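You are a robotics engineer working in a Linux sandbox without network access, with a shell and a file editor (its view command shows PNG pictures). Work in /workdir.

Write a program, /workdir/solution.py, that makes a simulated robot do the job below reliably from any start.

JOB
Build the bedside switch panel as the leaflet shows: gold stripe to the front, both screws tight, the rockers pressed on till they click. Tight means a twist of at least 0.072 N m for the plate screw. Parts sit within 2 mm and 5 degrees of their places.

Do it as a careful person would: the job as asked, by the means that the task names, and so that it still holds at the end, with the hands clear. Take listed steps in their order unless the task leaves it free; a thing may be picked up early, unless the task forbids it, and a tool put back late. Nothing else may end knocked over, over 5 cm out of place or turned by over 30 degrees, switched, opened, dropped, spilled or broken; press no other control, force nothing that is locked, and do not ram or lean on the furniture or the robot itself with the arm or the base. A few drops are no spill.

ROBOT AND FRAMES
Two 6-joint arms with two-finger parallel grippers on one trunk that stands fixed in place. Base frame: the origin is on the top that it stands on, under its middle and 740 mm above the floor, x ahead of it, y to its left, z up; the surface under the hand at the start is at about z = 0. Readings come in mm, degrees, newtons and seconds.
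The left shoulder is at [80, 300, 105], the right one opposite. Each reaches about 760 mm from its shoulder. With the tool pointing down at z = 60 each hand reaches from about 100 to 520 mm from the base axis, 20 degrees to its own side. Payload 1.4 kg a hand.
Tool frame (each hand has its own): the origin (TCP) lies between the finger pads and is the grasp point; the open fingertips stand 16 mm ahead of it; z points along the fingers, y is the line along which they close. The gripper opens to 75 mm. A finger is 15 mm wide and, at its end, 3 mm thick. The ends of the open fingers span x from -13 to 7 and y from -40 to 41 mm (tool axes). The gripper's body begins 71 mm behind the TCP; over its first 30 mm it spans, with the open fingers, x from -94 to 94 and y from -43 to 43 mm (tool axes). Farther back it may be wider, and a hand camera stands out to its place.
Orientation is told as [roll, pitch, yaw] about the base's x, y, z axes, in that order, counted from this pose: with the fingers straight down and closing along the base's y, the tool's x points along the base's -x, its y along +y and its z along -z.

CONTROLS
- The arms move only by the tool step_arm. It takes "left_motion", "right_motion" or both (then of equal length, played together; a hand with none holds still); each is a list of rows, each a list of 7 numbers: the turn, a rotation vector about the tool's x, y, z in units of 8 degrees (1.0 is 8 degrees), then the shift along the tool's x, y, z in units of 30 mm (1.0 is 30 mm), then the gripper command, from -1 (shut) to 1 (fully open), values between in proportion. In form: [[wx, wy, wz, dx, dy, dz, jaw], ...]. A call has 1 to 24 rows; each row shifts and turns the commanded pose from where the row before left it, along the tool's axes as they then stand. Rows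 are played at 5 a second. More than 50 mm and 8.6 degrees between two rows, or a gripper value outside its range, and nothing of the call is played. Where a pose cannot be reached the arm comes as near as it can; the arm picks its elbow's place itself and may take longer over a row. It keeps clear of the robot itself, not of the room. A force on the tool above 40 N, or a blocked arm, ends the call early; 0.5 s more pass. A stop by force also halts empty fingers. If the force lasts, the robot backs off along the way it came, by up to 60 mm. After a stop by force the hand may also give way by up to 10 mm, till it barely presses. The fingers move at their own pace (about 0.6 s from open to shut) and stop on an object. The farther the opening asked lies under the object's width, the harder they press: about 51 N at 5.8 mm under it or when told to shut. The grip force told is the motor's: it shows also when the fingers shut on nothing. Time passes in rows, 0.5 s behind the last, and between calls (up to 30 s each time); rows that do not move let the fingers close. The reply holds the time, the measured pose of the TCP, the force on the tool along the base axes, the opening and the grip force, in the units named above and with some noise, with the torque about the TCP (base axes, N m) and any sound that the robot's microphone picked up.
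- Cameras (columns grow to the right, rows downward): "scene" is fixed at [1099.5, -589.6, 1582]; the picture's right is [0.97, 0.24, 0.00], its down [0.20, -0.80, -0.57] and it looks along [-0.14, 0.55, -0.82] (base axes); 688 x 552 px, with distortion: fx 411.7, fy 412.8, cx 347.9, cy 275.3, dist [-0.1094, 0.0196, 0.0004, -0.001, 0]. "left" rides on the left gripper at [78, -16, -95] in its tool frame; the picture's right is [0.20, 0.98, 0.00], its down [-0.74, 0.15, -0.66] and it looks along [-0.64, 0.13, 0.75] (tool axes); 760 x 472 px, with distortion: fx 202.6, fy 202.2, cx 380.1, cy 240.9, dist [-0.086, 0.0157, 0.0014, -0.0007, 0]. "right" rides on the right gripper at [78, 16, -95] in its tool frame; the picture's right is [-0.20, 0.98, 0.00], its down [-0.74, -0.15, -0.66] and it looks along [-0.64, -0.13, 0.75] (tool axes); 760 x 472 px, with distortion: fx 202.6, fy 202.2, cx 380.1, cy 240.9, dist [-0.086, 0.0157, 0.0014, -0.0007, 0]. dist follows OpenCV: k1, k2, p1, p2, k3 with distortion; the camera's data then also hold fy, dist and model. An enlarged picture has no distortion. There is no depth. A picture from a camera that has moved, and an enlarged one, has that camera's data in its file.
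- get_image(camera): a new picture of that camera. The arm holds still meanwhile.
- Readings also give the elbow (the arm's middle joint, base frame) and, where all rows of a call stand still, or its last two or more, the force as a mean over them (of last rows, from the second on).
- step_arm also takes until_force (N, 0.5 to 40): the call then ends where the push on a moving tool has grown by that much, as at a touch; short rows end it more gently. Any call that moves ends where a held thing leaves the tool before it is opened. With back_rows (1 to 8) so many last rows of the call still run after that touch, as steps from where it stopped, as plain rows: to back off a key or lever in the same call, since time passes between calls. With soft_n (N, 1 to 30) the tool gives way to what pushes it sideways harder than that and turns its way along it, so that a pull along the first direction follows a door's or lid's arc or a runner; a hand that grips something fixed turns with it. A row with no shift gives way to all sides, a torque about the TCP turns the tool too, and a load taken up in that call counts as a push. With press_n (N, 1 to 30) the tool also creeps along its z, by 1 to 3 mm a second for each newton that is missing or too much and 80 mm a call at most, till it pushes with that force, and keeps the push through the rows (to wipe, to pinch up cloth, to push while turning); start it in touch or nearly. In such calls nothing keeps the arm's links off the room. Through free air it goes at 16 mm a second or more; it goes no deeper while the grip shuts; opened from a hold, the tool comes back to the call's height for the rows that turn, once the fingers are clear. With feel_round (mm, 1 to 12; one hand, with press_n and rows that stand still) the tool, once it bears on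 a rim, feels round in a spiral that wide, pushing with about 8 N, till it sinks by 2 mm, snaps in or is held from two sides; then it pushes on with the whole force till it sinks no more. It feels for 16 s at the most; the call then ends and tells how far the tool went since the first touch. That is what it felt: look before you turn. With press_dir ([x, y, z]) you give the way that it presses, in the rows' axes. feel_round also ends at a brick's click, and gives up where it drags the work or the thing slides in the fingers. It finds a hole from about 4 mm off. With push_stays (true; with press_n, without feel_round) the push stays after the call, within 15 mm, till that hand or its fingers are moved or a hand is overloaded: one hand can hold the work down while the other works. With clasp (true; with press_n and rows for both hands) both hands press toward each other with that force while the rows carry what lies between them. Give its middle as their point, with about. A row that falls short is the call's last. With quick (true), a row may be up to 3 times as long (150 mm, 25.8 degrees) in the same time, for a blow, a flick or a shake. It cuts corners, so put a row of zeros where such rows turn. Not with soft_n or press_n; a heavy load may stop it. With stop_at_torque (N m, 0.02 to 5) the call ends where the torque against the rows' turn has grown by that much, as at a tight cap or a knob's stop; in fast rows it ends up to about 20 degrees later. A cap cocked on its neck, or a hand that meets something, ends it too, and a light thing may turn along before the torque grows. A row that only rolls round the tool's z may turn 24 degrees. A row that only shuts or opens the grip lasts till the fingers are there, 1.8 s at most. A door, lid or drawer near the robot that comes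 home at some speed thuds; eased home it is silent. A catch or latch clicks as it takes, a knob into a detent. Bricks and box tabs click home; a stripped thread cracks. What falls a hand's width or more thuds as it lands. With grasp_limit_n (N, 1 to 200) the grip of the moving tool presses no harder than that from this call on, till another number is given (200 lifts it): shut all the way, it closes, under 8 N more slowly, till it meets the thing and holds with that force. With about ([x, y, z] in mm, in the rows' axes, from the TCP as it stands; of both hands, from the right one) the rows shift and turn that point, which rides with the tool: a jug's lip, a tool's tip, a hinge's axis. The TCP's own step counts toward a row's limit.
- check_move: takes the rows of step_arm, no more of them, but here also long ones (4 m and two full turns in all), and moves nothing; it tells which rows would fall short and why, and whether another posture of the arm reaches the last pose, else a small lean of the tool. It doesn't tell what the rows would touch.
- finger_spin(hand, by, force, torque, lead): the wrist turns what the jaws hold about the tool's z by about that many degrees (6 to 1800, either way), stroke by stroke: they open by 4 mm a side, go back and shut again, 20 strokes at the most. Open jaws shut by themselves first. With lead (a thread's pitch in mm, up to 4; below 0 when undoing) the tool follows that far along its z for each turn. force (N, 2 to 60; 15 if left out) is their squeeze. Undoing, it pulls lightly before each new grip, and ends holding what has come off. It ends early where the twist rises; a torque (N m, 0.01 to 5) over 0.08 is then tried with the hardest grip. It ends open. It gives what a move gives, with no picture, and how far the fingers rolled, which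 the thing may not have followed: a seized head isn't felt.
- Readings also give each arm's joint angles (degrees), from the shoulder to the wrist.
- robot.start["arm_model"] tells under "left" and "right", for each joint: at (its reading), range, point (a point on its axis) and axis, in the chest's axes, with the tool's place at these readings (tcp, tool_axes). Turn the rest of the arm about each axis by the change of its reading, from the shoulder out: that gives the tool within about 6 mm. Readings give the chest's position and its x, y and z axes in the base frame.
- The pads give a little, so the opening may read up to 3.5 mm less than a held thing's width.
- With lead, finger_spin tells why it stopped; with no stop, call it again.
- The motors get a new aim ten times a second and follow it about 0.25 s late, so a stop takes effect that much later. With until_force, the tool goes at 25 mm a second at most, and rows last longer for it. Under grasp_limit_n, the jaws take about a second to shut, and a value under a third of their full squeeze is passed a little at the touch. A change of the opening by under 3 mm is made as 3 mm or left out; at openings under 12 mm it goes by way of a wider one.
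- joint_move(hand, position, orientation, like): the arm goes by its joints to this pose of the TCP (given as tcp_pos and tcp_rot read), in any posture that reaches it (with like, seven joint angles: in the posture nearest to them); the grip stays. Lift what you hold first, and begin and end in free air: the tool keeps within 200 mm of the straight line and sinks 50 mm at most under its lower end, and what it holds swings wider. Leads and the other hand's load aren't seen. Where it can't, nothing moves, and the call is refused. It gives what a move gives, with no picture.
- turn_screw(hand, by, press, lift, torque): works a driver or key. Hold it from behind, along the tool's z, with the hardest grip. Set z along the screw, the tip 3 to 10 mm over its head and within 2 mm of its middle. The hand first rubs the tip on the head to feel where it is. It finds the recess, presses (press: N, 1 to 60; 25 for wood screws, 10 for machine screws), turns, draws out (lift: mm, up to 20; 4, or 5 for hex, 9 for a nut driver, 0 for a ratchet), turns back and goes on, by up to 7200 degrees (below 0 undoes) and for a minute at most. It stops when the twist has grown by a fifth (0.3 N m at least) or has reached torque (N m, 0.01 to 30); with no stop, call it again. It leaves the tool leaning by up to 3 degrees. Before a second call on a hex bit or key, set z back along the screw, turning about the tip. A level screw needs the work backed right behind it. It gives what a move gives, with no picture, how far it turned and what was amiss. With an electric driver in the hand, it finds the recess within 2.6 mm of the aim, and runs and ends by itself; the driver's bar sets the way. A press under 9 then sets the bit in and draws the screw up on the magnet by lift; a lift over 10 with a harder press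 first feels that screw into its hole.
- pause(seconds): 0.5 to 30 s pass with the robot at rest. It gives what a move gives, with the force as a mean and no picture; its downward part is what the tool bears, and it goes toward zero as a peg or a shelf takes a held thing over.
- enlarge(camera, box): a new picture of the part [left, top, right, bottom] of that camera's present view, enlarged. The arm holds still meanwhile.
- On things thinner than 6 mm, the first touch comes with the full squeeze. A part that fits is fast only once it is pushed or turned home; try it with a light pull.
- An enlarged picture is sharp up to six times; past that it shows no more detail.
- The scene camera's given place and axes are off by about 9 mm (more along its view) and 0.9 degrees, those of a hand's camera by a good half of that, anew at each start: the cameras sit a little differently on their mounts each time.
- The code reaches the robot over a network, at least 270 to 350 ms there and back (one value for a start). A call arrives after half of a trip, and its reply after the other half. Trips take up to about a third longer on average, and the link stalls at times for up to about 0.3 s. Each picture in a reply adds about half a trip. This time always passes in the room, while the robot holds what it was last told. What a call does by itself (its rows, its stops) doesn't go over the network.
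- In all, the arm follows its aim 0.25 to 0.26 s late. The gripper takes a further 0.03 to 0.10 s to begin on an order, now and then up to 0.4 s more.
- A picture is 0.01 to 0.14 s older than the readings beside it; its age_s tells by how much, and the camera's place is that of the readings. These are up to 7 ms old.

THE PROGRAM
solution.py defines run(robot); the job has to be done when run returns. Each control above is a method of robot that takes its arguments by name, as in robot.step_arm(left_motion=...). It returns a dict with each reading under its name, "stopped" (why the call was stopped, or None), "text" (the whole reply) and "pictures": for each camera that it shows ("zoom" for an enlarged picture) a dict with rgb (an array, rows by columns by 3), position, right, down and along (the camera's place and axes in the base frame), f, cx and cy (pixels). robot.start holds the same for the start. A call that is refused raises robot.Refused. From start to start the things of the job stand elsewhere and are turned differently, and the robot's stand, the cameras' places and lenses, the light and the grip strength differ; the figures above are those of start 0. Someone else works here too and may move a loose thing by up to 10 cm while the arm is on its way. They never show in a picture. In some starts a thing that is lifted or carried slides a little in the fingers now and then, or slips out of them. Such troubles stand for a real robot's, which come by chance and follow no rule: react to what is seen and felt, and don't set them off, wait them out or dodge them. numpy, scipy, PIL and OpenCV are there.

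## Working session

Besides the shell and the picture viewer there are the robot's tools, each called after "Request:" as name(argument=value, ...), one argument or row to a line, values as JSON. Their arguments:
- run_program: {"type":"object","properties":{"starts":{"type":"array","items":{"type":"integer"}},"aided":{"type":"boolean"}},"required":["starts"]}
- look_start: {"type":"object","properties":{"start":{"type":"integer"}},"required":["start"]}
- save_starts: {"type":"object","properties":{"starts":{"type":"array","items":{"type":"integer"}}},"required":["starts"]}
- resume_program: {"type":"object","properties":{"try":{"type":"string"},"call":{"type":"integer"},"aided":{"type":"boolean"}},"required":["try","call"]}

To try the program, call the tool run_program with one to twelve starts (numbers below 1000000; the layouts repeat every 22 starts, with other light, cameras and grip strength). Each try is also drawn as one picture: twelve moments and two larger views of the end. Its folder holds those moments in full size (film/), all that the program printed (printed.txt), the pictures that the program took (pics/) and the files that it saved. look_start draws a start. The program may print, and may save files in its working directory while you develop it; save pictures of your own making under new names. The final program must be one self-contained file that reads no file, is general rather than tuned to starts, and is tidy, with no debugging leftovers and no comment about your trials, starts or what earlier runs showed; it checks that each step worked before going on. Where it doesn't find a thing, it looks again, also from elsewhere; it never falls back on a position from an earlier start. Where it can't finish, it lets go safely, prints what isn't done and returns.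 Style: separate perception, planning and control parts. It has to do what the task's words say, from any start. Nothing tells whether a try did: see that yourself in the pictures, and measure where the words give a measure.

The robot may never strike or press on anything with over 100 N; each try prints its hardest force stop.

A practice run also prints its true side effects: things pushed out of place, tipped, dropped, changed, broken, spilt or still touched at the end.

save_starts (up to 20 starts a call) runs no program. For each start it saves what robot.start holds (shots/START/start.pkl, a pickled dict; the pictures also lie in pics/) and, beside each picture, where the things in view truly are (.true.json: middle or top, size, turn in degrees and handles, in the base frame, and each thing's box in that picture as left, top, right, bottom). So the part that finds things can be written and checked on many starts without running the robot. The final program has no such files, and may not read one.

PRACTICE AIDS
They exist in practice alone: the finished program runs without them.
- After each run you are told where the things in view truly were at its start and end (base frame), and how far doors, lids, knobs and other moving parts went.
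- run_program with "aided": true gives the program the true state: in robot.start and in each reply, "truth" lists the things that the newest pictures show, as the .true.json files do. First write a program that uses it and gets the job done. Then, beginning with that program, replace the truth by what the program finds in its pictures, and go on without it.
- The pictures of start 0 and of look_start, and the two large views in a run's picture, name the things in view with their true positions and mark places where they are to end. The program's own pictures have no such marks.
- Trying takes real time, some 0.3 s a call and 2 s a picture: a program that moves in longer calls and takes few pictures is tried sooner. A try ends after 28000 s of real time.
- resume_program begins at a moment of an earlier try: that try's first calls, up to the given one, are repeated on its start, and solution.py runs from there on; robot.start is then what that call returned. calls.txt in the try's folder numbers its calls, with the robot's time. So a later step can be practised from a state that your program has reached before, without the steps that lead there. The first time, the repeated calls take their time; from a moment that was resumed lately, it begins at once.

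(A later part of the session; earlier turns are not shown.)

```bash
cd /workdir && cat src/vision.py
```

```text
# ======================================================================================
# Perception: pictures, edge models and fitting
# ======================================================================================


class Picture:
    """A picture with its lens. `told` is the camera's pose as read, `pose` as best known."""

    def __init__(self, data):
        self.rgb = np.ascontiguousarray(data["rgb"])
        self.size = np.array(self.rgb.shape[1::-1])
        self.focal = np.array([data["f"], data.get("fy", data["f"])], float)
        self.centre = np.array([data["cx"], data["cy"]], float)
        self.dist = np.array(data.get("dist", np.zeros(5)), float)
        u, _, vt = np.linalg.svd(np.array([data["right"], data["down"], data["along"]], float).T)
        self.told = pose(data["position"], u @ vt)
        self.pose = self.told
        self.hidden_by = []
        self.smooth = cv2.GaussianBlur(self.rgb.astype(np.float32), (0, 0), 0.7)
        self._maps = {}

    def project(self, points):
        """Pixels of base-frame points; far outside the picture for points behind the lens."""
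        c = (np.asarray(points, float) - self.pose[:3, 3]) @ self.pose[:3, :3]
        depth = np.maximum(c[..., 2], 1e-3)
        x, y = c[..., 0] / depth, c[..., 1] / depth
        if self.dist.any():
            k1, k2, p1, p2, _ = self.dist
            r2 = np.minimum(x * x + y * y, 12.0)
            gain = 1 + r2 * (k1 + k2 * r2)
            x, y = x * gain + 2 * p1 * x * y + p2 * (r2 + 2 * x * x), y * gain + p1 * (r2 + 2 * y * y) + 2 * p2 * x * y
        return np.clip(np.stack([x, y], -1) * self.focal + self.centre, -2e4, 2e4)

    def inside(self, uv, rim=3):
        return ((uv >= rim) & (uv <= self.size - 1 - rim)).all(-1)

    def read(self, uv):
        """Colours at an array of pixels."""
        flat = np.asarray(uv, np.float32).reshape(-1, 2)
        rows = np.resize(flat, (-(-len(flat) // 1024), 1024, 2))
        values = cv2.remap(self.smooth, rows, None, cv2.INTER_LINEAR, borderMode=cv2.BORDER_REPLICATE)
        return values.reshape(-1, 3)[:len(flat)].reshape(np.shape(uv)[:-1] + (3,))

    def open_view(self, points):
        """Which points lie in the part of a hand camera's whole view that the hand leaves free."""
        uv = self.project(points)
        return self.inside(uv, 8) & (uv[..., 1] < 215 + np.maximum(np.abs(uv[..., 0] - self.centre[0]) - 150, 0))

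    def clear(self, points, others=()):
        """Which points lie in the picture with nothing known in front of them."""
        ok = self.inside(self.project(points))
        for shape, T in list(self.hidden_by) + list(others):
            back = inv(T)
            ok[ok] = ~shape.hides(apply(back, points[ok]), apply(back, self.pose[:3, 3]))
        return ok

    def edge_maps(self, spread):
        """Edge strength (0 to 1) for each of 12 directions, widened by `spread` pixels."""
        if spread not in self._maps:
            shrink = max(1, spread // 2)
            img = cv2.resize(self.smooth, None, fx=1 / shrink, fy=1 / shrink, interpolation=cv2.INTER_AREA)
            gx, gy = (cv2.Sobel(img, cv2.CV_32F, i, 1 - i, scale=0.125) for i in (1, 0))
            xx, xy, yy = (cv2.blur(dot(a, b), (3, 3)) for a, b in ((gx, gx), (gx, gy), (gy, gy)))
            level = cv2.blur(img.mean(2), (5, 5)) + 25.0
            reach = max(1, round(spread / shrink))
            maps = []
            for a in np.arange(12) * np.pi / 12:
                c, s = np.cos(a), np.sin(a)
                across = np.sqrt(np.maximum(c * c * xx + 2 * c * s * xy + s * s * yy, 0))
                along = np.sqrt(np.maximum(s * s * xx - 2 * c * s * xy + c * c * yy, 0))
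                g = (np.maximum(across - 1.8 * along, 0) / level).astype(np.float32)
                g = cv2.dilate(g / (g + 0.06), np.ones((2 * reach - 1,) * 2, np.uint8))
                maps.append(np.pad(cv2.GaussianBlur(g, (0, 0), 0.6 * reach), 1))
            self._maps[spread] = shrink, np.array(maps)
        return self._maps[spread]


class Shape:
    """A thing's edges and the convex solids that hide what lies behind them."""

    def __init__(self):
        self.edges = np.zeros((0, 14))
        self.solids = []
        self.corners = np.zeros((0, 3))

    def line(self, a, b, n1, n2=None, fillet=0.0, weight=1.0):
        """An edge between faces with these normals; a painted line has only one."""
        row = np.r_[a, b, n1, n1 if n2 is None else n2, fillet, weight]
        self.edges = np.vstack([self.edges, row])
        return self

    def solid(self, points):
        points = np.asarray(points, float)
        planes = np.unique(ConvexHull(points).equations.round(5), axis=0)
        self.solids.append(planes)
        self.corners = np.vstack([self.corners, points])
        return self

    def cuboid(self, xs, ys, zs):
        return self.solid([[x, y, z] for x in xs for y in ys for z in zs])

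    def rim(self, xs, ys, z, face=Z, out=1, fillet=0.0, weight=1.0, gap=0.5):
        """A level rectangle of edges: out is 1 round a block, -1 round an opening, 0 for paint."""
        for side, y in zip((-1, 1), ys):
            self.line((xs[0] + gap, y, z), (xs[1] - gap, y, z), face, side * out * Y if out else None, fillet, weight)
        for side, x in zip((-1, 1), xs):
            self.line((x, ys[0] + gap, z), (x, ys[1] - gap, z), face, side * out * X if out else None, fillet, weight)
        return self

    def block(self, xs, ys, zs, fillet=0.0, corner=None, weight=1.0, foot=0.3, filled=True):
        corner = fillet if corner is None else corner
        self.rim(xs, ys, zs[1], Z, 1, fillet, weight, corner + 0.5)
        if foot:
            self.rim(xs, ys, zs[0], -Z, 1, 0.0, weight * foot, corner + 0.5)
        if zs[1] - zs[0] > 2 * fillet + 3:
            for i, x in zip((-1, 1), xs):
                for j, y in zip((-1, 1), ys):
                    self.line((x, y, zs[0] + 0.5), (x, y, zs[1] - fillet - 0.5), i * X, j * Y, corner, weight)
        return self.cuboid(xs, ys, zs) if filled else self

    def circle(self, centre, radius, face=Z, out=0, fillet=0.0, weight=1.0, count=16):
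        for a in np.arange(count) * 2 * np.pi / count:
            radial, along = np.array([np.cos(a), np.sin(a), 0]), np.array([-np.sin(a), np.cos(a), 0])
            middle, half = centre + radius * radial, along * radius * np.pi / count * 0.7
            self.line(middle - half, middle + half, face, out * radial if out else None, fillet, weight)
        return self

    def rod(self, x, y, zs, radius, weight=1.0):
        """An upright cylinder, seen by its two outlines."""
        for a, b in (zs, zs[::-1]):
            self.line((x, y, a), (x, y, b), np.zeros(3), None, radius, weight)
        ring = [(x + radius * np.cos(a), y + radius * np.sin(a)) for a in np.arange(8) * np.pi / 4]
        return self.solid([(*p, z) for p in ring for z in zs])

    def add(self, other, T=np.eye(4), weight=1.0):
        """Join another shape, standing at pose T in this one's frame."""
        e, R = other.edges, T[:3, :3]
        if weight:
            moved = np.c_[apply(T, e[:, 0:3]), apply(T, e[:, 3:6]), e[:, 6:9] @ R.T, e[:, 9:12] @ R.T,
                          e[:, 12], e[:, 13] * weight]
            self.edges = np.vstack([self.edges, moved])
        for planes in other.solids:
            normals = planes[:, :3] @ R.T
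            self.solids.append(np.c_[normals, planes[:, 3] - normals @ T[:3, 3]])
        self.corners = np.vstack([self.corners, apply(T, other.corners)])
        return self

    def lopsided(self):
        """The shape with only those edges that a half turn does not bring onto others."""
        middles = (self.edges[:, 0:3] + self.edges[:, 3:6]) / 2
        apart = np.linalg.norm(middles[:, None] - middles * (-1, -1, 1), axis=2).min(1)
        shape = Shape().add(self)
        shape.edges = self.edges[apart > 0.1]
        return shape

    def hides(self, points, eye, slack=0.12):
        """Whether the way from each point to the eye leads through a solid."""
        hidden = np.zeros(len(points), bool)
        for planes in self.solids:
            start = points @ planes[:, :3].T + planes[:, 3] + slack
            rate = (eye - points) @ planes[:, :3].T
            t = -start / np.where(np.abs(rate) < 1e-9, 1e-9, rate)
            enter = np.where(rate < 0, t, 0).max(1, initial=0)
            leave = np.where(rate >= 0, t, 1).min(1, initial=1)
            hidden |= enter < leave
        return hidden

    def outline(self, index, fraction, eye):
        """Points, directions and weights of edge samples as they show from the eye."""
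        e = self.edges[index]
        n1, n2, fillet = e[:, 6:9], e[:, 9:12], e[:, 12:13]
        along = unit(e[:, 3:6] - e[:, 0:3])
        points = e[:, 0:3] + fraction[:, None] * (e[:, 3:6] - e[:, 0:3])
        view = unit(eye - points)
        f1, f2 = dot(n1, view), dot(n2, view)
        is_rod, is_paint = ~n1.any(1), dot(n1, n2) > 0.99
        crease = (np.minimum(f1, f2) > 0) & ~is_paint
        sideways = unit(np.cross(along, view))
        sideways *= np.where(is_rod | (dot(sideways, n1 + n2) > 0), 1, -1)[:, None]
        bulge = np.where(crease[:, None], unit(n1 + n2), sideways)
        points = points + fillet * (bulge - (n1 + n2))
        weight = e[:, 13] * (is_rod | (np.maximum(f1, f2) > 0.08)) * np.where(crease & (fillet[:, 0] > 0.4), 0.25, 1)
        return points, along, weight, points + fillet * (n1 + n2 + is_rod[:, None] * 0.1 * bulge) * 0.6

    def samples(self, T, pic, step, others=()):
        """Edge samples about `step` pixels apart that the picture shows of this shape at pose T."""
        a, b = self.edges[:, 0:3], self.edges[:, 3:6]
        distance = np.linalg.norm(apply(T, (a + b) / 2) - pic.pose[:3, 3], axis=1)
        length = np.linalg.norm(b - a, axis=1) * pic.focal[0] / np.maximum(distance, 60)
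        count = np.clip(np.round(length / step), 1, 200).astype(int)
        index = np.repeat(np.arange(len(a)), count)
        fraction = (np.arange(len(index)) - np.repeat(np.cumsum(count) - count, count) + 0.5) / count[index]
        eye = apply(inv(T), pic.pose[:3, 3])
        _, _, weight, outer = self.outline(index, fraction, eye)
        ok = weight > 0
        ok[ok] = pic.clear(apply(T, outer[ok]), others)
        ok[ok] = ~self.hides(outer[ok], eye)
        return index[ok], fraction[ok], np.minimum(length / step, 1)[index[ok]]


class Trace:
    """The visible edge samples of a shape in one picture."""

    def __init__(self, shape, T, pic, step=6.0, others=()):
        self.pic = pic
        self.index, self.fraction, share = shape.samples(T, pic, step, others)
        local, along, weight, _ = shape.outline(self.index, self.fraction, apply(inv(T), pic.pose[:3, 3]))
        self.points, self.weight = apply(T, local), weight * share
        self.uv = pic.project(self.points)
        self.slope = np.stack([pic.project(self.points + 0.1 * a) - self.uv for a in np.eye(3)], -1) * 10
        tangent = unit(np.einsum("nij,nj->ni", self.slope, along @ T[:3, :3].T))
        self.normal = np.c_[-tangent[:, 1], tangent[:, 0]]

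    def motion(self, centre):
        """Pixel motion (n x 2 x 6) for shifts in mm and turns in degrees about the centre."""
        turn = np.cross((self.points - centre)[:, None, :], self.slope) * np.pi / 180
        return np.concatenate([self.slope, turn], 2)

    def peaks(self, reach, keep=4):
        """Offsets along the normals, and strengths from 0 to 1, of the picture's edges near each sample."""
        steps = np.arange(-reach - 2, reach + 3)
        line = self.uv[:, None] + steps[:, None] * self.normal[:, None]
        tangent = np.c_[self.normal[:, 1], -self.normal[:, 0]][:, None]
        colours = sum(self.pic.read(line + t * tangent) for t in (-2, -1, 0, 1, 2)) / 5
        slope = np.linalg.norm(colours[:, 2:] - colours[:, :-2], axis=2) / 2
        level = ndimage.uniform_filter1d(colours.mean(2), 5, axis=1)[:, 2:-2] + 25.0
        before, here, after = slope[:, :-2], slope[:, 1:-1], slope[:, 2:]
        strength = np.maximum(here - 0.8, 0) / level * ((here > before) & (here >= after))
        strength *= self.pic.inside(line[:, 2:-2], 1)
        offset = steps[2:-2] + 0.5 * (before - after) / np.minimum(before - 2 * here + after, -1e-6)
        best = np.argsort(-strength, axis=1)[:, :keep]
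        strength = np.take_along_axis(strength, best, 1)
        return np.take_along_axis(offset, best, 1), strength / (strength + 0.05)


PINNED = [0.02] * 3 + [0.01] * 3


class Fit:
    """A fitted pose, its covariance (shift, then turn, base axes) and the share of edges that were found."""

    def __init__(self, T, covariance, support, amount):
        self.pose, self.covariance, self.support, self.amount = T, covariance, support, amount


def nudged(T, v):
    """T shifted, and turned about its own origin, along the base axes."""
    return pose(T[:3, 3] + v[:3], from_rotvec(v[3:]) @ T[:3, :3])


def difference(T, T0):
    return np.r_[T[:3, 3] - T0[:3, 3], rotvec(T[:3, :3] @ T0[:3, :3].T)]


def refine(shape, T, pics, sigma, others=(), prior=None, reach=0.0):
    """Pull a shape's pose onto the edges, from up to `reach` mm off. sigma says how far it may lie from the prior."""
    prior = T if prior is None else prior
    sigma = np.asarray(sigma, float)
    stiffness = np.diag(sigma ** -2.0) if sigma.ndim == 1 else np.linalg.inv(sigma)
    normal, support, amount = stiffness, 0.0, 0.0
    scale = max(pic.focal[0] / max(np.linalg.norm(T[:3, 3] - pic.pose[:3, 3]), 120) for pic in pics)
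    finest = max(1.0, 0.17 * scale)
    for width in np.geomspace(max(4 * finest, 0.6 * reach * scale), finest, 3):
        traces = [t for t in (Trace(shape, T, p, 6.0, others) for p in pics) if len(t.uv)]
        if not traces:
            break
        offsets, strengths = map(np.vstack, zip(*(t.peaks(int(2.5 * width) + 1) for t in traces)))
        J = np.vstack([np.einsum("ni,nij->nj", t.normal, t.motion(T[:3, 3])) for t in traces])
        weight = np.concatenate([t.weight for t in traces])
        away, v = difference(T, prior), np.zeros(6)
        for w in np.linspace(width, 0.65 * width, 6):
            misfit = offsets - (J @ v)[:, None]
            belief = strengths * np.exp(-0.5 * (misfit / w) ** 2)
            belief /= belief.sum(1, keepdims=True) + 0.3
            trust = weight * belief.sum(1) / (6.0 * w * w)
            target = (belief * offsets).sum(1) / (belief.sum(1) + 1e-9)
            normal = J.T @ (J * trust[:, None]) + stiffness
            v = np.linalg.solve(normal, J.T @ (trust * target) - stiffness @ away)
        T = nudged(T, v)
        hit = (strengths * np.exp(-0.5 * ((offsets - (J @ v)[:, None]) / (1.2 * finest)) ** 2)).max(1)
        support, amount = weight @ hit / weight.sum(), weight.sum()
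    return Fit(T, np.linalg.inv(normal), support, amount)


def support_at(shape, T, pics, others=()):
    """The share of a shape's edges that the pictures show with it at just this pose."""
    return refine(shape, T, pics, PINNED, others).support


def lattice(**ranges):
    """All combinations of offsets; each of x, y, z, roll, pitch, yaw is given as (reach, step)."""
    axes = []
    for name in ("x", "y", "z", "roll", "pitch", "yaw"):
        reach, step = ranges.get(name, (0, 1))
        n = int(np.ceil(reach / step - 1e-6))
        axes.append(np.arange(-n, n + 1) * step)
    return np.stack(np.meshgrid(*axes, indexing="ij"), -1).reshape(-1, 6)


def score_offsets(shape, T, pics, offsets, blur, others=(), most=260):
    """How well the shape's edges meet the pictures' edges, for each small offset from T; blur in mm."""
    total, amount = np.zeros(len(offsets)), 1e-6
    for pic in pics:
        trace = Trace(shape, T, pic, 8.0, others)
        if len(trace.uv) < 4:
            continue
        pick = np.linspace(0, len(trace.uv) - 1, min(most, len(trace.uv))).astype(int)
        scale = np.median(np.linalg.norm(trace.slope, axis=(1, 2))) / np.sqrt(2)
        shrink, maps = pic.edge_maps(int(np.clip(round(blur * scale), 1, 10)))
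        motion = (trace.motion(T[:3, 3])[pick] / shrink).astype(np.float32)
        uv = ((trace.uv[pick] + 0.5) / shrink + 1).astype(np.float32)
        turn = np.round(np.arctan2(trace.normal[pick, 1], trace.normal[pick, 0]) * 12 / np.pi).astype(int) % 12
        weight = trace.weight[pick] * len(trace.uv) / len(pick)
        for i in range(0, len(offsets), 4000):
            chunk = offsets[i:i + 4000].astype(np.float32)
            u = np.clip(uv[:, 0] + chunk @ motion[:, 0].T, 0, maps.shape[2] - 1).astype(int)
            v = np.clip(uv[:, 1] + chunk @ motion[:, 1].T, 0, maps.shape[1] - 1).astype(int)
            total[i:i + 4000] += maps[turn, v, u] @ weight
        amount += weight.sum()
    return total / amount


def best_apart(offsets, scores, count, apart):
    """Indices of the best-scoring offsets that lie at least `apart` (six numbers) from one another."""
    scores, chosen = scores.copy(), []
    while len(chosen) < count and np.isfinite(scores.max()):
        chosen.append(int(scores.argmax()))
        scores[(np.abs(offsets - offsets[chosen[-1]]) <= apart).all(1)] = -np.inf
    return chosen


def locate(shape, T, pics, offsets, blur, sigma, others=(), tries=3):
    """Search the offsets round T, refine the best few and return the best fit."""
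    scores = score_offsets(shape, T, pics, offsets, blur, others)
    apart = np.r_[[1.6 * blur] * 3, [4.0] * 3]
    fits = [refine(shape, nudged(T, offsets[i]), pics, sigma, others, T, blur)
            for i in best_apart(offsets, scores, tries, apart)]
    return max(fits, key=lambda fit: fit.support)
```

```bash
cd /workdir && cat src/arm.py src/screw.py
```

```text
# ======================================================================================
# Control: one arm with its camera
# ======================================================================================


class Trouble(Exception):
    """A step did not go as it should."""


MISHAPS = Trouble, ArithmeticError, LookupError, RuntimeError, ValueError, cv2.error
MISHAPS = (Exception,) #dev


class Shot:
    """Pictures taken from one posture of an arm."""

    def __init__(self, q, lag, pictures):
        self.q, self.lag, self.pictures, self.camera = q, lag, pictures, None


class Arm:
    """Moves in true poses: it allows for the calibration and leads each joint through its friction."""

    FRICTION = np.array([[0.4, 0.42, 0.45, 0.85, 0.8, 0.85], [0, 0.115, 0.11, 0, 0, 0]])  # degrees, and more for each N m
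    STIFFNESS = np.radians([80.0, 80.0, 80.0, 10.0, 10.0, 10.0])
    LEAST_STEP = np.array([0.08, 0.08, 0.15, 0.05, 0.07, 0.12])

    def __init__(self, robot, side):
        self.robot, self.side = robot, side
        self.kinematics = Kinematics(side)
        self.body, self.snaps, self.leant = Body(self.kinematics), 0, False
        self.note(robot.start)
        self.frame = Picture(robot.start["pictures"][side])
        self.calibration = Calibration(self.kinematics, inv(self.kinematics.forward(self.q)) @ self.frame.told)
        self.survey = Survey(self.calibration)
        self.command, self.in_step, self.opening = self.q, False, self.width
        self.trim = np.zeros((2, 6))
        self.taken, self.load, self.strain = None, NO_LOAD, np.zeros(6)

    def note(self, reply):
        def reading(name):
            return reply[f"{self.side}_{name}"]
        self.q = self.kinematics.inverse(reading_pose(reading("tcp_pos"), reading("tcp_rot")))[0]
        self.width, self.posture = reading("width"), list(reading("joint angles"))
        self.force = np.array(reading("wrist_force")) #dev
        self.time, self.stopped, text = reply["time_s"], reply.get("stopped"), reply.get("text", "")
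        self.fell_short = "out of reach" in text
        self.snaps += any("snap" in line or "click" in line for line in text.splitlines() if line.startswith("heard"))
        self.leant |= "leant on" in text

    @property
    def lag(self):
        return self.command - self.q

    @property
    def tool(self):
        return self.calibration.tool(self.q, self.lag)

    def leads(self, q):
        """How far the command must lead each joint to move it backward, and forward."""
        return self.trim + np.outer((-1, 1), self.FRICTION[0] + self.FRICTION[1] * np.abs(self.kinematics.gravity(q)))

    def margin(self, T):
        """Degrees left to the nearest limit at this pose, for the true joints and for their readings."""
        kinematics = self.kinematics
        return min(kinematics.margin(T), kinematics.margin(kinematics.forward(self.calibration.joints(T))))

    def joints(self, T):
        """The joint readings for a pose; where the arm doesn't reach so far, the tool leans about its fingertips."""
        tip = apply(T, TIP)
        across = unit(np.cross(tip - self.kinematics.base, Z))
        for lean in np.arange(0, 15, 0.5):
            leaning = pose(tip, from_rotvec(lean * across)) @ pose(-tip) @ T
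            (true, left), q = self.kinematics.inverse(leaning), self.calibration.joints(leaning)
            if max(true[3], q[3]) < Kinematics.HIGH[3] - 1 and left > 7:
                break
        return q

    def clearance(self, T, obstacles, width, load=None, pad=0.0):
        return self.body.clearance(self.kinematics.inverse(T)[0], width, obstacles, self.load if load is None else load, pad)

    def reaches(self, T, obstacles, width, rise=0.0, spare=0.0, load=None):
        """Whether the tool can stand at T, and `rise` above it, with some room to spare."""
        poses = [shifted(T, dz * Z) for dz in {0.0, rise}]
        return (all(self.kinematics.margin(T) > 2 + spare and self.margin(T) > 2 + spare for T in poses)
                and all(self.clearance(T, obstacles, width, load) > spare for T in poses))

    # ---- pictures

    def aim(self, shot):
        """Place a shot's pictures by the present calibration."""
        tool = self.calibration.tool(shot.q, shot.lag)
        shot.camera = tool @ self.calibration.lens
        for picture in shot.pictures:
            picture.pose, picture.hidden_by = shot.camera, [(hand_shape(max(self.width, 0)), tool)]
        return shot

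    def look(self, *regions):
        """One picture for each region: an enlargement round its points, or the whole view for None."""
        pictures = []
        self.frame.pose = self.tool @ self.calibration.lens
        for points in regions:
            if points is None:
                data = self.robot.get_image(camera=self.side)["pictures"][self.side]
            else:
                uv = self.frame.project(points)
                low = np.clip(uv.min(0) - 3, 0, self.frame.size - 40)
                high = np.clip(uv.max(0) + 3, low + 40, self.frame.size)
                data = self.robot.enlarge(camera=self.side, box=[int(v) for v in (*low, *high)])["pictures"]["zoom"]
            pictures.append(Picture(data))
        self.q = self.kinematics.inverse(pictures[-1].told @ inv(self.calibration.mount))[0]
        return self.aim(Shot(self.q, self.lag, pictures))

    # ---- commands

    def resume(self):
        """Make the commanded pose known again; the hand must be in free air."""
        if not self.in_step:
            self.command, self.in_step = np.clip(self.q, Kinematics.LOW + 2, Kinematics.HIGH - 2), True
            T = self.kinematics.forward(self.command)
            try:
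                self.note(self.robot.joint_move(hand=self.side, position=T[:3, 3].tolist(),
                                                orientation=reading_angles(T).tolist(), like=self.posture))
            except self.robot.Refused:
                self.command, self.in_step = self.q, False

    def send(self, commands, **options):
        """Play commanded joint angles, one row each or as many as their step needs. False if it was stopped."""
        rows, last = [], self.command
        for q in np.clip(commands, Kinematics.LOW + 1, Kinematics.HIGH - 1):
            a, b = self.kinematics.forward(last), self.kinematics.forward(q)
            v = twist(inv(a) @ b)
            count = int(max(np.linalg.norm(v[:3]) / 46, np.linalg.norm(v[3:]) / 8.2)) + 1
            for i in range(count):
                v = twist(inv(blend(a, b, i / count)) @ blend(a, b, (i + 1) / count))
                rows.append([*(v[3:] / 8).tolist(), *(v[:3] / 30).tolist(), float(np.clip(self.opening / 37.5 - 1, -1, 1))])
            last = q
        for part in np.array_split(np.array(rows), -(-len(rows) // 24)):
            self.note(self.robot.step_arm(**{f"{self.side}_motion": part.tolist()}, **options))
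            if self.stopped or self.fell_short:
                self.command, self.strain, self.in_step = self.q, np.zeros(6), False
                return False
        self.command = last
        return True

    def drive(self, path, speed, strains=None, **options):
        """Follow joint angles at about `speed` mm a row, slowing toward the end; `strains` lead them against a load."""
        loaded = strains is not None
        strains = np.broadcast_to(strains if loaded else 0.0, np.shape(path))
        path, strains = np.vstack([self.q, path]), np.vstack([strains[:1], strains])
        length = row_cost(self.kinematics, path)
        marks, step = [length[-1]], min(speed, 2.0)
        while marks[-1] > step:
            marks.append(marks[-1] - step)
            step = min(speed, 2.2 * step, max(marks[-1] / 1.6, 6.0))
        leads = self.leads(path[-1])
        lead = np.clip(self.lag - self.strain, *leads)
        at, commands, run, before = self.q.copy(), [], np.zeros(6), self.strain
        for i, mark in enumerate(marks[::-1]):
            q = np.array([np.interp(mark, length, column) for column in path.T])
            step = (q - at) * (np.abs(q - at) > self.LEAST_STEP)
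            lead = np.where(step == 0, lead, leads[(step > 0) * 1, range(6)])
            run = np.where(step * run < 0, step, run + step)
            at = np.where(np.abs(run) > self.LEAST_STEP, q, at)
            self.strain = np.array([np.interp(mark, length, column) for column in strains.T])
            fading = max(0.0, 1 - (i + 1) / min(3, len(marks)))
            commands.append(at + lead + self.strain + fading * (before - self.strain))
        done = self.send(commands + commands[-1:], **options)
        for j in np.flatnonzero((done and not loaded) & (np.abs(run) > 1.5)):
            way, excess = int(run[j] > 0), self.lag[j] - lead[j]
            self.trim[way, j] += 0.2 * excess * (abs(self.trim[way, j] + excess) < 0.7)
        return done

    def travel(self, T, obstacles, speed=36.0):
        """Go to a pose through free air."""
        def room(q, pad):
            return self.clearance(self.calibration.tool(q), obstacles, max(self.width, self.opening), pad=pad)

        for attempt in range(3):
            self.resume()
            way = next((way for pad in (9, 0) for way in free_ways(self.q, self.joints(T), room, pad)), None)
            if way is None:
                raise Trouble(f"the {self.side} arm has no free way")
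            if self.drive(way, speed):
                return
            if self.stopped:
                break
        raise Trouble(f"the {self.side} arm {self.stopped or 'falls short'}")

    def over(self, T, height):
        """The pose over T, by this height or as near to it as the arm reaches."""
        while height > 10 and self.margin(shifted(T, height * Z)) < 2.2:
            height -= 2
        return shifted(T, height * Z)

    def glide(self, T, speed=8.0, push=None, **options):
        """Go straight to a pose; `push` is a force to give on the way and the point of the tool that gives it."""
        here = self.calibration.tool(self.q)
        count = int(np.linalg.norm(T[:3, 3] - here[:3, 3]) / 8) + 2
        way = np.array([self.joints(blend(here, T, t)) for t in np.linspace(0, 1, count)])
        return self.drive(way[1:], speed, push and [self.bias(*push, q) for q in way[1:]], **options)

    def land(self, T, start, point, within):
        """Go from `start` to a pose in free air, and over again till a point of the tool is this close (sideways, in height)."""
        aim = T
        for attempt in range(4):
            self.glide(start, 12)
            self.resume()
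            self.glide(aim, 6)
            miss = self.miss(T, point)[:3]
            self.robot.note('land', miss=miss) #dev
            if np.hypot(*miss[:2]) < within[0] + 0.3 * attempt and abs(miss[2]) < within[1] + 0.3 * attempt:
                break
            aim = shifted(aim, 0.7 * miss)

    def miss(self, T, point):
        """Shift of a point of the tool, and turn, that are still to go."""
        here = self.tool
        return np.r_[apply(T, point) - apply(here, point), rotvec(T[:3, :3] @ here[:3, :3].T)]

    def jacobian(self, point, q=None):
        q = self.q if q is None else q
        pivots, axes, tool = self.kinematics.frames(q + self.calibration.error(q, self.lag))
        return turning(pivots, axes, apply(tool, point))

    def bias(self, load, point, q=None):
        """How far the command must lead the joints for a point of the tool to give this force (and moment, N mm)."""
        J = self.jacobian(point, q)
        return (J[:3] * 180 / np.pi).T @ load[:3] / 1000 / self.STIFFNESS + J[3:len(load)].T @ load[3:] / 1000 / self.STIFFNESS

    def give(self, direction):
        """Millimetres that the fingertips give way along a direction for each newton."""
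        return direction @ self.jacobian(TIP)[:3] @ self.bias(direction, TIP)

    def bear(self, forces, point):
        """Give these forces, one a row, with a point of the tool that is in touch or nearly."""
        strains, (back, forth) = [self.bias(np.array(force, float), point) for force in forces], self.leads(self.q)
        leads = [np.where(s > 0, forth, -back) * np.tanh(s / 0.7) for s in strains]
        self.strain = strains[-1]
        return self.send([self.q + s + lead for s, lead in zip(strains, leads)])

    def shove(self, way, directions, force, most, halt):
        """Take the fingertips through seven poses against a drag of about `force`, giving at `most` so much and halting
        halfway if asked. Returns the drag as felt, or None if they did not get there."""
        done = 0
        for stop in (3, 6, 6, 6) if halt else (6, 6, 6):
            path = [self.joints(T) for T in way[min(done, stop):stop + 1]]
            if not self.drive(path, 10, [self.bias(force * directions[stop], TIP, q) for q in path]):
                break
            short, done = self.miss(way[stop], TIP)[:3] @ directions[stop], stop + 1
            force = np.clip(force + 0.9 * short / self.give(directions[stop]), 0, most)
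            if stop == 6 and short < 2.5:
                return force
        return None

    def fingers(self, opening):
        self.opening = opening
        self.send([self.command] * 2)

    def take(self, thing):
        """Note that the fingers have just shut on a thing, and where."""
        self.taken = thing, self.tool, self.width

    @property
    def holding(self):
        return self.taken is not None and self.width > min(self.taken[2] - 1.5, 3)

    def carry(self, kind, held):
        self.load = np.c_[apply(held, kind.skin), np.full(len(kind.skin), 2.0)]

    def release(self, opening, rise=30):
        """Open the fingers and lift them clear."""
        self.fingers(min(opening, 75))
        self.taken, self.load = None, NO_LOAD
        self.glide(self.over(self.tool, rise), 12)


# ======================================================================================
# Control: the screws
# ======================================================================================


class Finisher(Builder):
    """Runs the screws in with the fingers."""

    THREAD, PITCH = SHANK - (COVER_TOP - LEDGE), 0.8
    TIGHT, TOO_TIGHT = 0.072, 0.17

    def __init__(self, robot):
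        super().__init__(robot)
        self.turns, self.twists = 0.0, []

    def sight_screw(self, arm, block, hole):
        """Where the tip of the screw in this hole of the block is, as the arm's camera sees it from here."""
        shape = Shape().add(BLOCK.shape)
        for at in self.scene.racked:
            shape.add(SCREW.shape, pose(at))
        for shift in (5, 12):
            shot = arm.look(apply(block.pose, np.vstack([BLOCK.corners_out(shift, shift + 2, 0), BLOCK.corners + 17 * Z])))
            fit = spot(arm.calibration, shot, shape, block.pose, shift, shift)
            self.robot.note('sight', kind=BLOCK.name, guess=block.pose, fit=fit.pose, support=fit.support, amount=fit.amount, camera=shot.camera, tool=arm.tool, width=arm.width) #dev
            if fit.support > 0.28 + shift / 200:
                break
        else:
            raise Trouble("the screws' block is not where it was")
        block.pose = level_pose(fit.pose, block.pose[2, 3])
        own = refine(SCREW.shape, pose(apply(fit.pose, hole)), shot.pictures, [0.5, 0.5] + [0.05] * 4, [(BLOCK.shape, fit.pose)], reach=1)
        self.robot.note('sight', kind=SCREW.name, guess=pose(apply(fit.pose, hole)), fit=own.pose, support=own.support, amount=own.amount, camera=shot.camera, tool=arm.tool, width=arm.width) #dev
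        return own.pose[:3, 3]

    def screw_in_hand(self, arm, held, shot):
        tool = shot.camera @ inv(arm.calibration.lens)
        fit = spot_held_screw(shot, tool, held)
        self.robot.note('held', kind=SCREW.name, guess=tool @ held, fit=fit.pose, support=fit.support, amount=fit.amount, camera=shot.camera, tool=tool, width=arm.width) #dev
        if not arm.holding:
            raise Trouble("the screw is not in the hand")
        return inv(tool) @ fit.pose if fit.support > 0.3 else held

    def take_screw(self, arm, grip):
        """Draw a screw out of its block and return its pose in the tool's frame."""
        scene, deeper, opening = self.scene, shifted(grip.pose, -2.5 * Z), 22
        if not scene.loose(BLOCK) or not scene.racked:
            raise Trouble("no screw is found")
        block, hole = scene.loose(BLOCK)[0], scene.racked[0]
        tip, obstacles = apply(block.pose, hole), scene.obstacles(hole)

        def room(yaw):
            poses = [flat_pose(*(tip + h * Z), yaw) @ deeper for h in (6, 30)]
            return min(min(arm.margin(T) - 4, arm.clearance(T, obstacles, opening), 9) for T in poses)

        yaw = max(range(-180, 180, 10), key=lambda yaw: room(yaw) - abs(yaw) / 100)
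        self.robot.note('screwpick', yaw=yaw, room=room(yaw)) #dev
        self.use(arm).opening = opening
        arm.travel(shifted(flat_pose(*tip, yaw) @ deeper, 28 * Z), scene.obstacles())
        T = flat_pose(*self.sight_screw(arm, block, hole), yaw)
        arm.land(T @ deeper, shifted(T @ deeper, 12 * Z), TIP, (1.2, 1.0))
        if not self.grip_head(arm):
            scene.racked = scene.racked[::-1] if len(scene.racked) > 1 else [other for other in BLOCK_HOLES if other is not hole]
            raise Trouble("the screw was not gripped")
        held = inv(arm.tool) @ T
        held[1, 3] = 0
        arm.take(hole)
        arm.carry(SCREW, held)
        arm.glide(shifted(arm.tool, 30 * Z), 8)
        return self.screw_in_hand(arm, held, arm.look(apply(arm.tool @ held, SCREW.corners_out(8, 8, 4))))

    @staticmethod
    def grip_head(arm):
        arm.fingers(0)
        return abs(arm.width - 2 * HEAD + 0.8) < 2.0

    def see_hole(self, arm, seat, hole, shift, held=None):
        """A picture of the cover round a screw's seat, and that seat's pose in it; `hole` is the pose expected."""
        near = apply(hole, [(-np.sign(seat[0, 3]) * x, y, SHANK) for x in (-18, 32) for y in both(44)])
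        others = [] if held is None else [(SCREW.shape, arm.tool @ held)]
        shape = Shape().add(self.scene.assembly_shape(only=COVER), inv(seat))
        for reach in (shift, 12):
            shot = arm.look(np.vstack([near] + [apply(T, SCREW.corners) for _, T in others]))
            fit = spot(arm.calibration, shot, shape, hole, reach, reach / 4 + 0.5, others)
            self.robot.note('seat', kind=SCREW.name, guess=hole, fit=fit.pose, support=fit.support, amount=fit.amount, camera=shot.camera, tool=arm.tool, width=arm.width, held=held, seat=seat, inside=[(COVER.name, COVER.seats[0])]) #dev
            if fit.support > 0.45:
                return shot, fit.pose
        raise Trouble("the cover is not where it was")

    def start_screw(self, arm, seat, spin, held):
        """Bring a held screw to its thread, if need be after finding the box anew; returns the seat's pose as the arm sees it."""
        for attempt in range(4):
            try:
                return self.lower_screw(arm, seat, spin, held)
            except Trouble:
                print(self.robot.n, sys.exc_info()[1]) #dev
                if not arm.holding or attempt == 3:
                    raise
                arm.glide(arm.over(arm.tool, 25))
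                self.see_box(arm, 15, 6)

    def lower_screw(self, arm, seat, spin, held):
        """Lower a held screw through the cover and the grid."""
        def over(height, aside=(0, 0)):
            return flat_pose(*(hole[:3, 3] + (*aside, height)), spin.first) @ inv(held)

        def offset():
            return (arm.tool @ held - hole)[:3, 3]

        hole, rests = self.scene.box @ seat, 0
        arm.travel(arm.over(over(SHANK), 16), self.scene.obstacles(arm.taken[0]))
        hole = self.see_hole(arm, seat, hole, 5, held)[1]
        for attempt in range(12):
            aside = rot("z", 137 * rests)[:2, 0] * np.clip(0.5 * rests - 1, 0, 2.5)
            arm.land(over(SHANK + 3, aside), over(SHANK + 11, aside), held[:3, 3], (0.9, 1.2))
            shot, hole = self.see_hole(arm, seat, hole, 1.5, held)
            held = self.screw_in_hand(arm, held, shot)
            log = [offset()] #dev
            arm.glide(over(SHANK - 4, aside), 3)
            log.append(offset()) #dev
            if offset()[2] > SHANK - 2.2:
                # The tip rests on the cover, which shows how far along the line of sight it truly is.
                shot, hole = self.see_hole(arm, seat, hole, 1.5, held)
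                ray = (arm.tool @ held - shot.camera)[:3, 3]
                slide = 0.7 * np.clip(SHANK - offset()[2], -2, 2) * ray / ray[2]
                held, rests = self.screw_in_hand(arm, inv(arm.tool) @ shifted(arm.tool @ held, slide), shot), rests + 1
                log += [slide, offset()] #dev
                self.robot.note('insert', kind=SCREW.name, log=np.array(log), short=-1) #dev
                continue
            for trial in range(4):
                if trial == 2:
                    arm.bear([rot("z", angle) @ (1.8, 0, -2.5) for angle in range(0, 721, 45)] + [-2 * Z], held[:3, 3])
                elif trial:
                    aside = np.clip(aside - 0.7 * offset()[:2], -2.5, 2.5)
                    arm.glide(over(offset()[2] + 3, aside), 3)
                arm.glide(over(self.THREAD - 3, aside), 3)
                log.append(offset()) #dev
                if offset()[2] < self.THREAD + 2.2:
                    self.robot.note('insert', kind=SCREW.name, log=np.array(log), short=0) #dev
                    return hole
            self.robot.note('insert', kind=SCREW.name, log=np.array(log), short=-2) #dev
        raise Trouble("the screw does not find its hole")

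    def screw_height(self, arm, seat, hole):
        """How far a screw's head stands above the cover, and its seat's pose as the arm sees it."""
        shot, hole = self.see_hole(arm, seat, hole, 1.5)
        fit = locate(SCREW.shape, pose(hole[:3, 3] + 4 * Z), shot.pictures, lattice(x=(0.5, 0.5), y=(0.5, 0.5), z=(6, 0.5)), 0.5,
                     [0.4, 0.4, 5, 0.05, 0.05, 0.05], [(COVER.shape, hole @ inv(seat) @ COVER.seats[0])])
        self.robot.note('check', kind=SCREW.name, guess=pose(hole[:3, 3]), fit=fit.pose, support=fit.support, amount=fit.amount, camera=shot.camera, tool=arm.tool, width=arm.width) #dev
        return fit.pose[2, 3] - hole[2, 3], hole

    @staticmethod
    def sweep(arm, spin, point, angles, push=0.0, **options):
        path = [arm.joints(spin.tool(point, turned)) for turned in np.linspace(*angles, 15)[1:]]
        return arm.drive(path, 38, [arm.bias(-push * Z, TIP, q) for q in path], **options)

    def stroke(self, arm, spin, point):
        """Grip a screw's head, turn it, note the wrist's twist, open and go back; returns the turns made."""
        if arm.opening:
            miss = arm.miss(spin.tool(point), TIP)[:3]
            if np.hypot(*miss[:2]) > 2 or abs(miss[2]) > 1.2:
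                arm.land(spin.tool(point), spin.tool(point + 7 * Z), TIP, (1.5, 1.0))
            if not self.grip_head(arm):
                self.robot.note('misgrip', width=arm.width) #dev
                arm.release(spin.OPEN, 12)
                return 0.0
        done = self.sweep(arm, spin, point, (0, spin.sweep), 2.5, stop_at_torque=self.TOO_TIGHT)
        angle = wrap(spin.first - yaw_of(arm.tool @ inv(spin.grip.pose)) - 90) + 90
        if done:
            self.twists.append(abs(arm.lag[5]) * Arm.STIFFNESS[5])
        elif self.twists and "torque" in (arm.stopped or ""):
            self.twists.append(np.median(self.twists) + 1.2 * self.TIGHT)
        r = self.robot._last #dev
        self.robot.note('stroke', turned=angle, turns=self.turns + angle / 360, tip=(arm.tool @ inv(spin.grip.pose))[:3, 3] - point, lag=arm.lag[5], torque=r['left_torque'][2] * 100, grip=r['left_grasp_force'], width=arm.width) #dev
        arm.fingers(spin.OPEN)
        if not done:
            arm.glide(shifted(arm.tool, 12 * Z))
            arm.resume()
        self.sweep(arm, spin, point + (0.5 if done else 12) * Z, (angle, 0))
        return angle / 360

    def firm(self):
        """Whether the whole thread has been run down and the last strokes met a twist beyond that of the free ones."""
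        spare = self.turns - self.THREAD / self.PITCH
        if spare < -0.25 or not self.twists:
            return False
        return min(self.twists[-2:]) - np.median(self.twists) > self.TIGHT or spare > 2

    def tighten(self, arm, seat, hole, spin):
        """Turn a screw till it is firm and its head is seen to be down."""
        height, misses = max(self.THREAD - self.PITCH * self.turns, 0), 0
        for count in range(int(14 * 360 / spin.sweep)):
            turns = self.stroke(arm, spin, hole[:3, 3] + max(height - 2.5, 0.3) * Z)
            self.turns, height, misses = self.turns + turns, height - self.PITCH * turns, 0 if turns else misses + 1
            if misses > 4:
                break
            if count % 3 == 0 or not turns or self.firm():
                seen, hole = self.screw_height(arm, seat, hole)
                if self.firm() and seen < min(self.turns - 4.8, 3.5):
                    return
                height = np.clip(seen - 2, height, 10)
        raise Trouble("the screw does not come tight")

    def fit_screw(self, arm, seat):
        scene = self.scene
        spin = best_spinning(scene, arm, seat)
        if spin is None:
            raise Trouble("the screw's hole is out of reach")
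        self.robot.note('spin', lean=spin.grip.lean, first=spin.first, sweep=spin.sweep, give=scene.give) #dev
        if scene.seated_at(seat):
            self.use(arm).opening = spin.OPEN
            arm.travel(arm.over(spin.tool((scene.box @ seat)[:3, 3]), 25), scene.obstacles())
            hole = self.see_hole(arm, seat, scene.box @ seat, 5)[1]
        else:
            hole, screw = self.start_screw(arm, seat, spin, self.take_screw(arm, spin.grip)), Thing(SCREW, None)
            scene.racked.remove(arm.taken[0])
            scene.things.append(screw)
            screw.seat, arm.taken, arm.load, self.turns, self.twists = seat, None, NO_LOAD, 0.0, []
        self.tighten(arm, seat, hole, spin)
        arm.release(spin.OPEN, 20)
```

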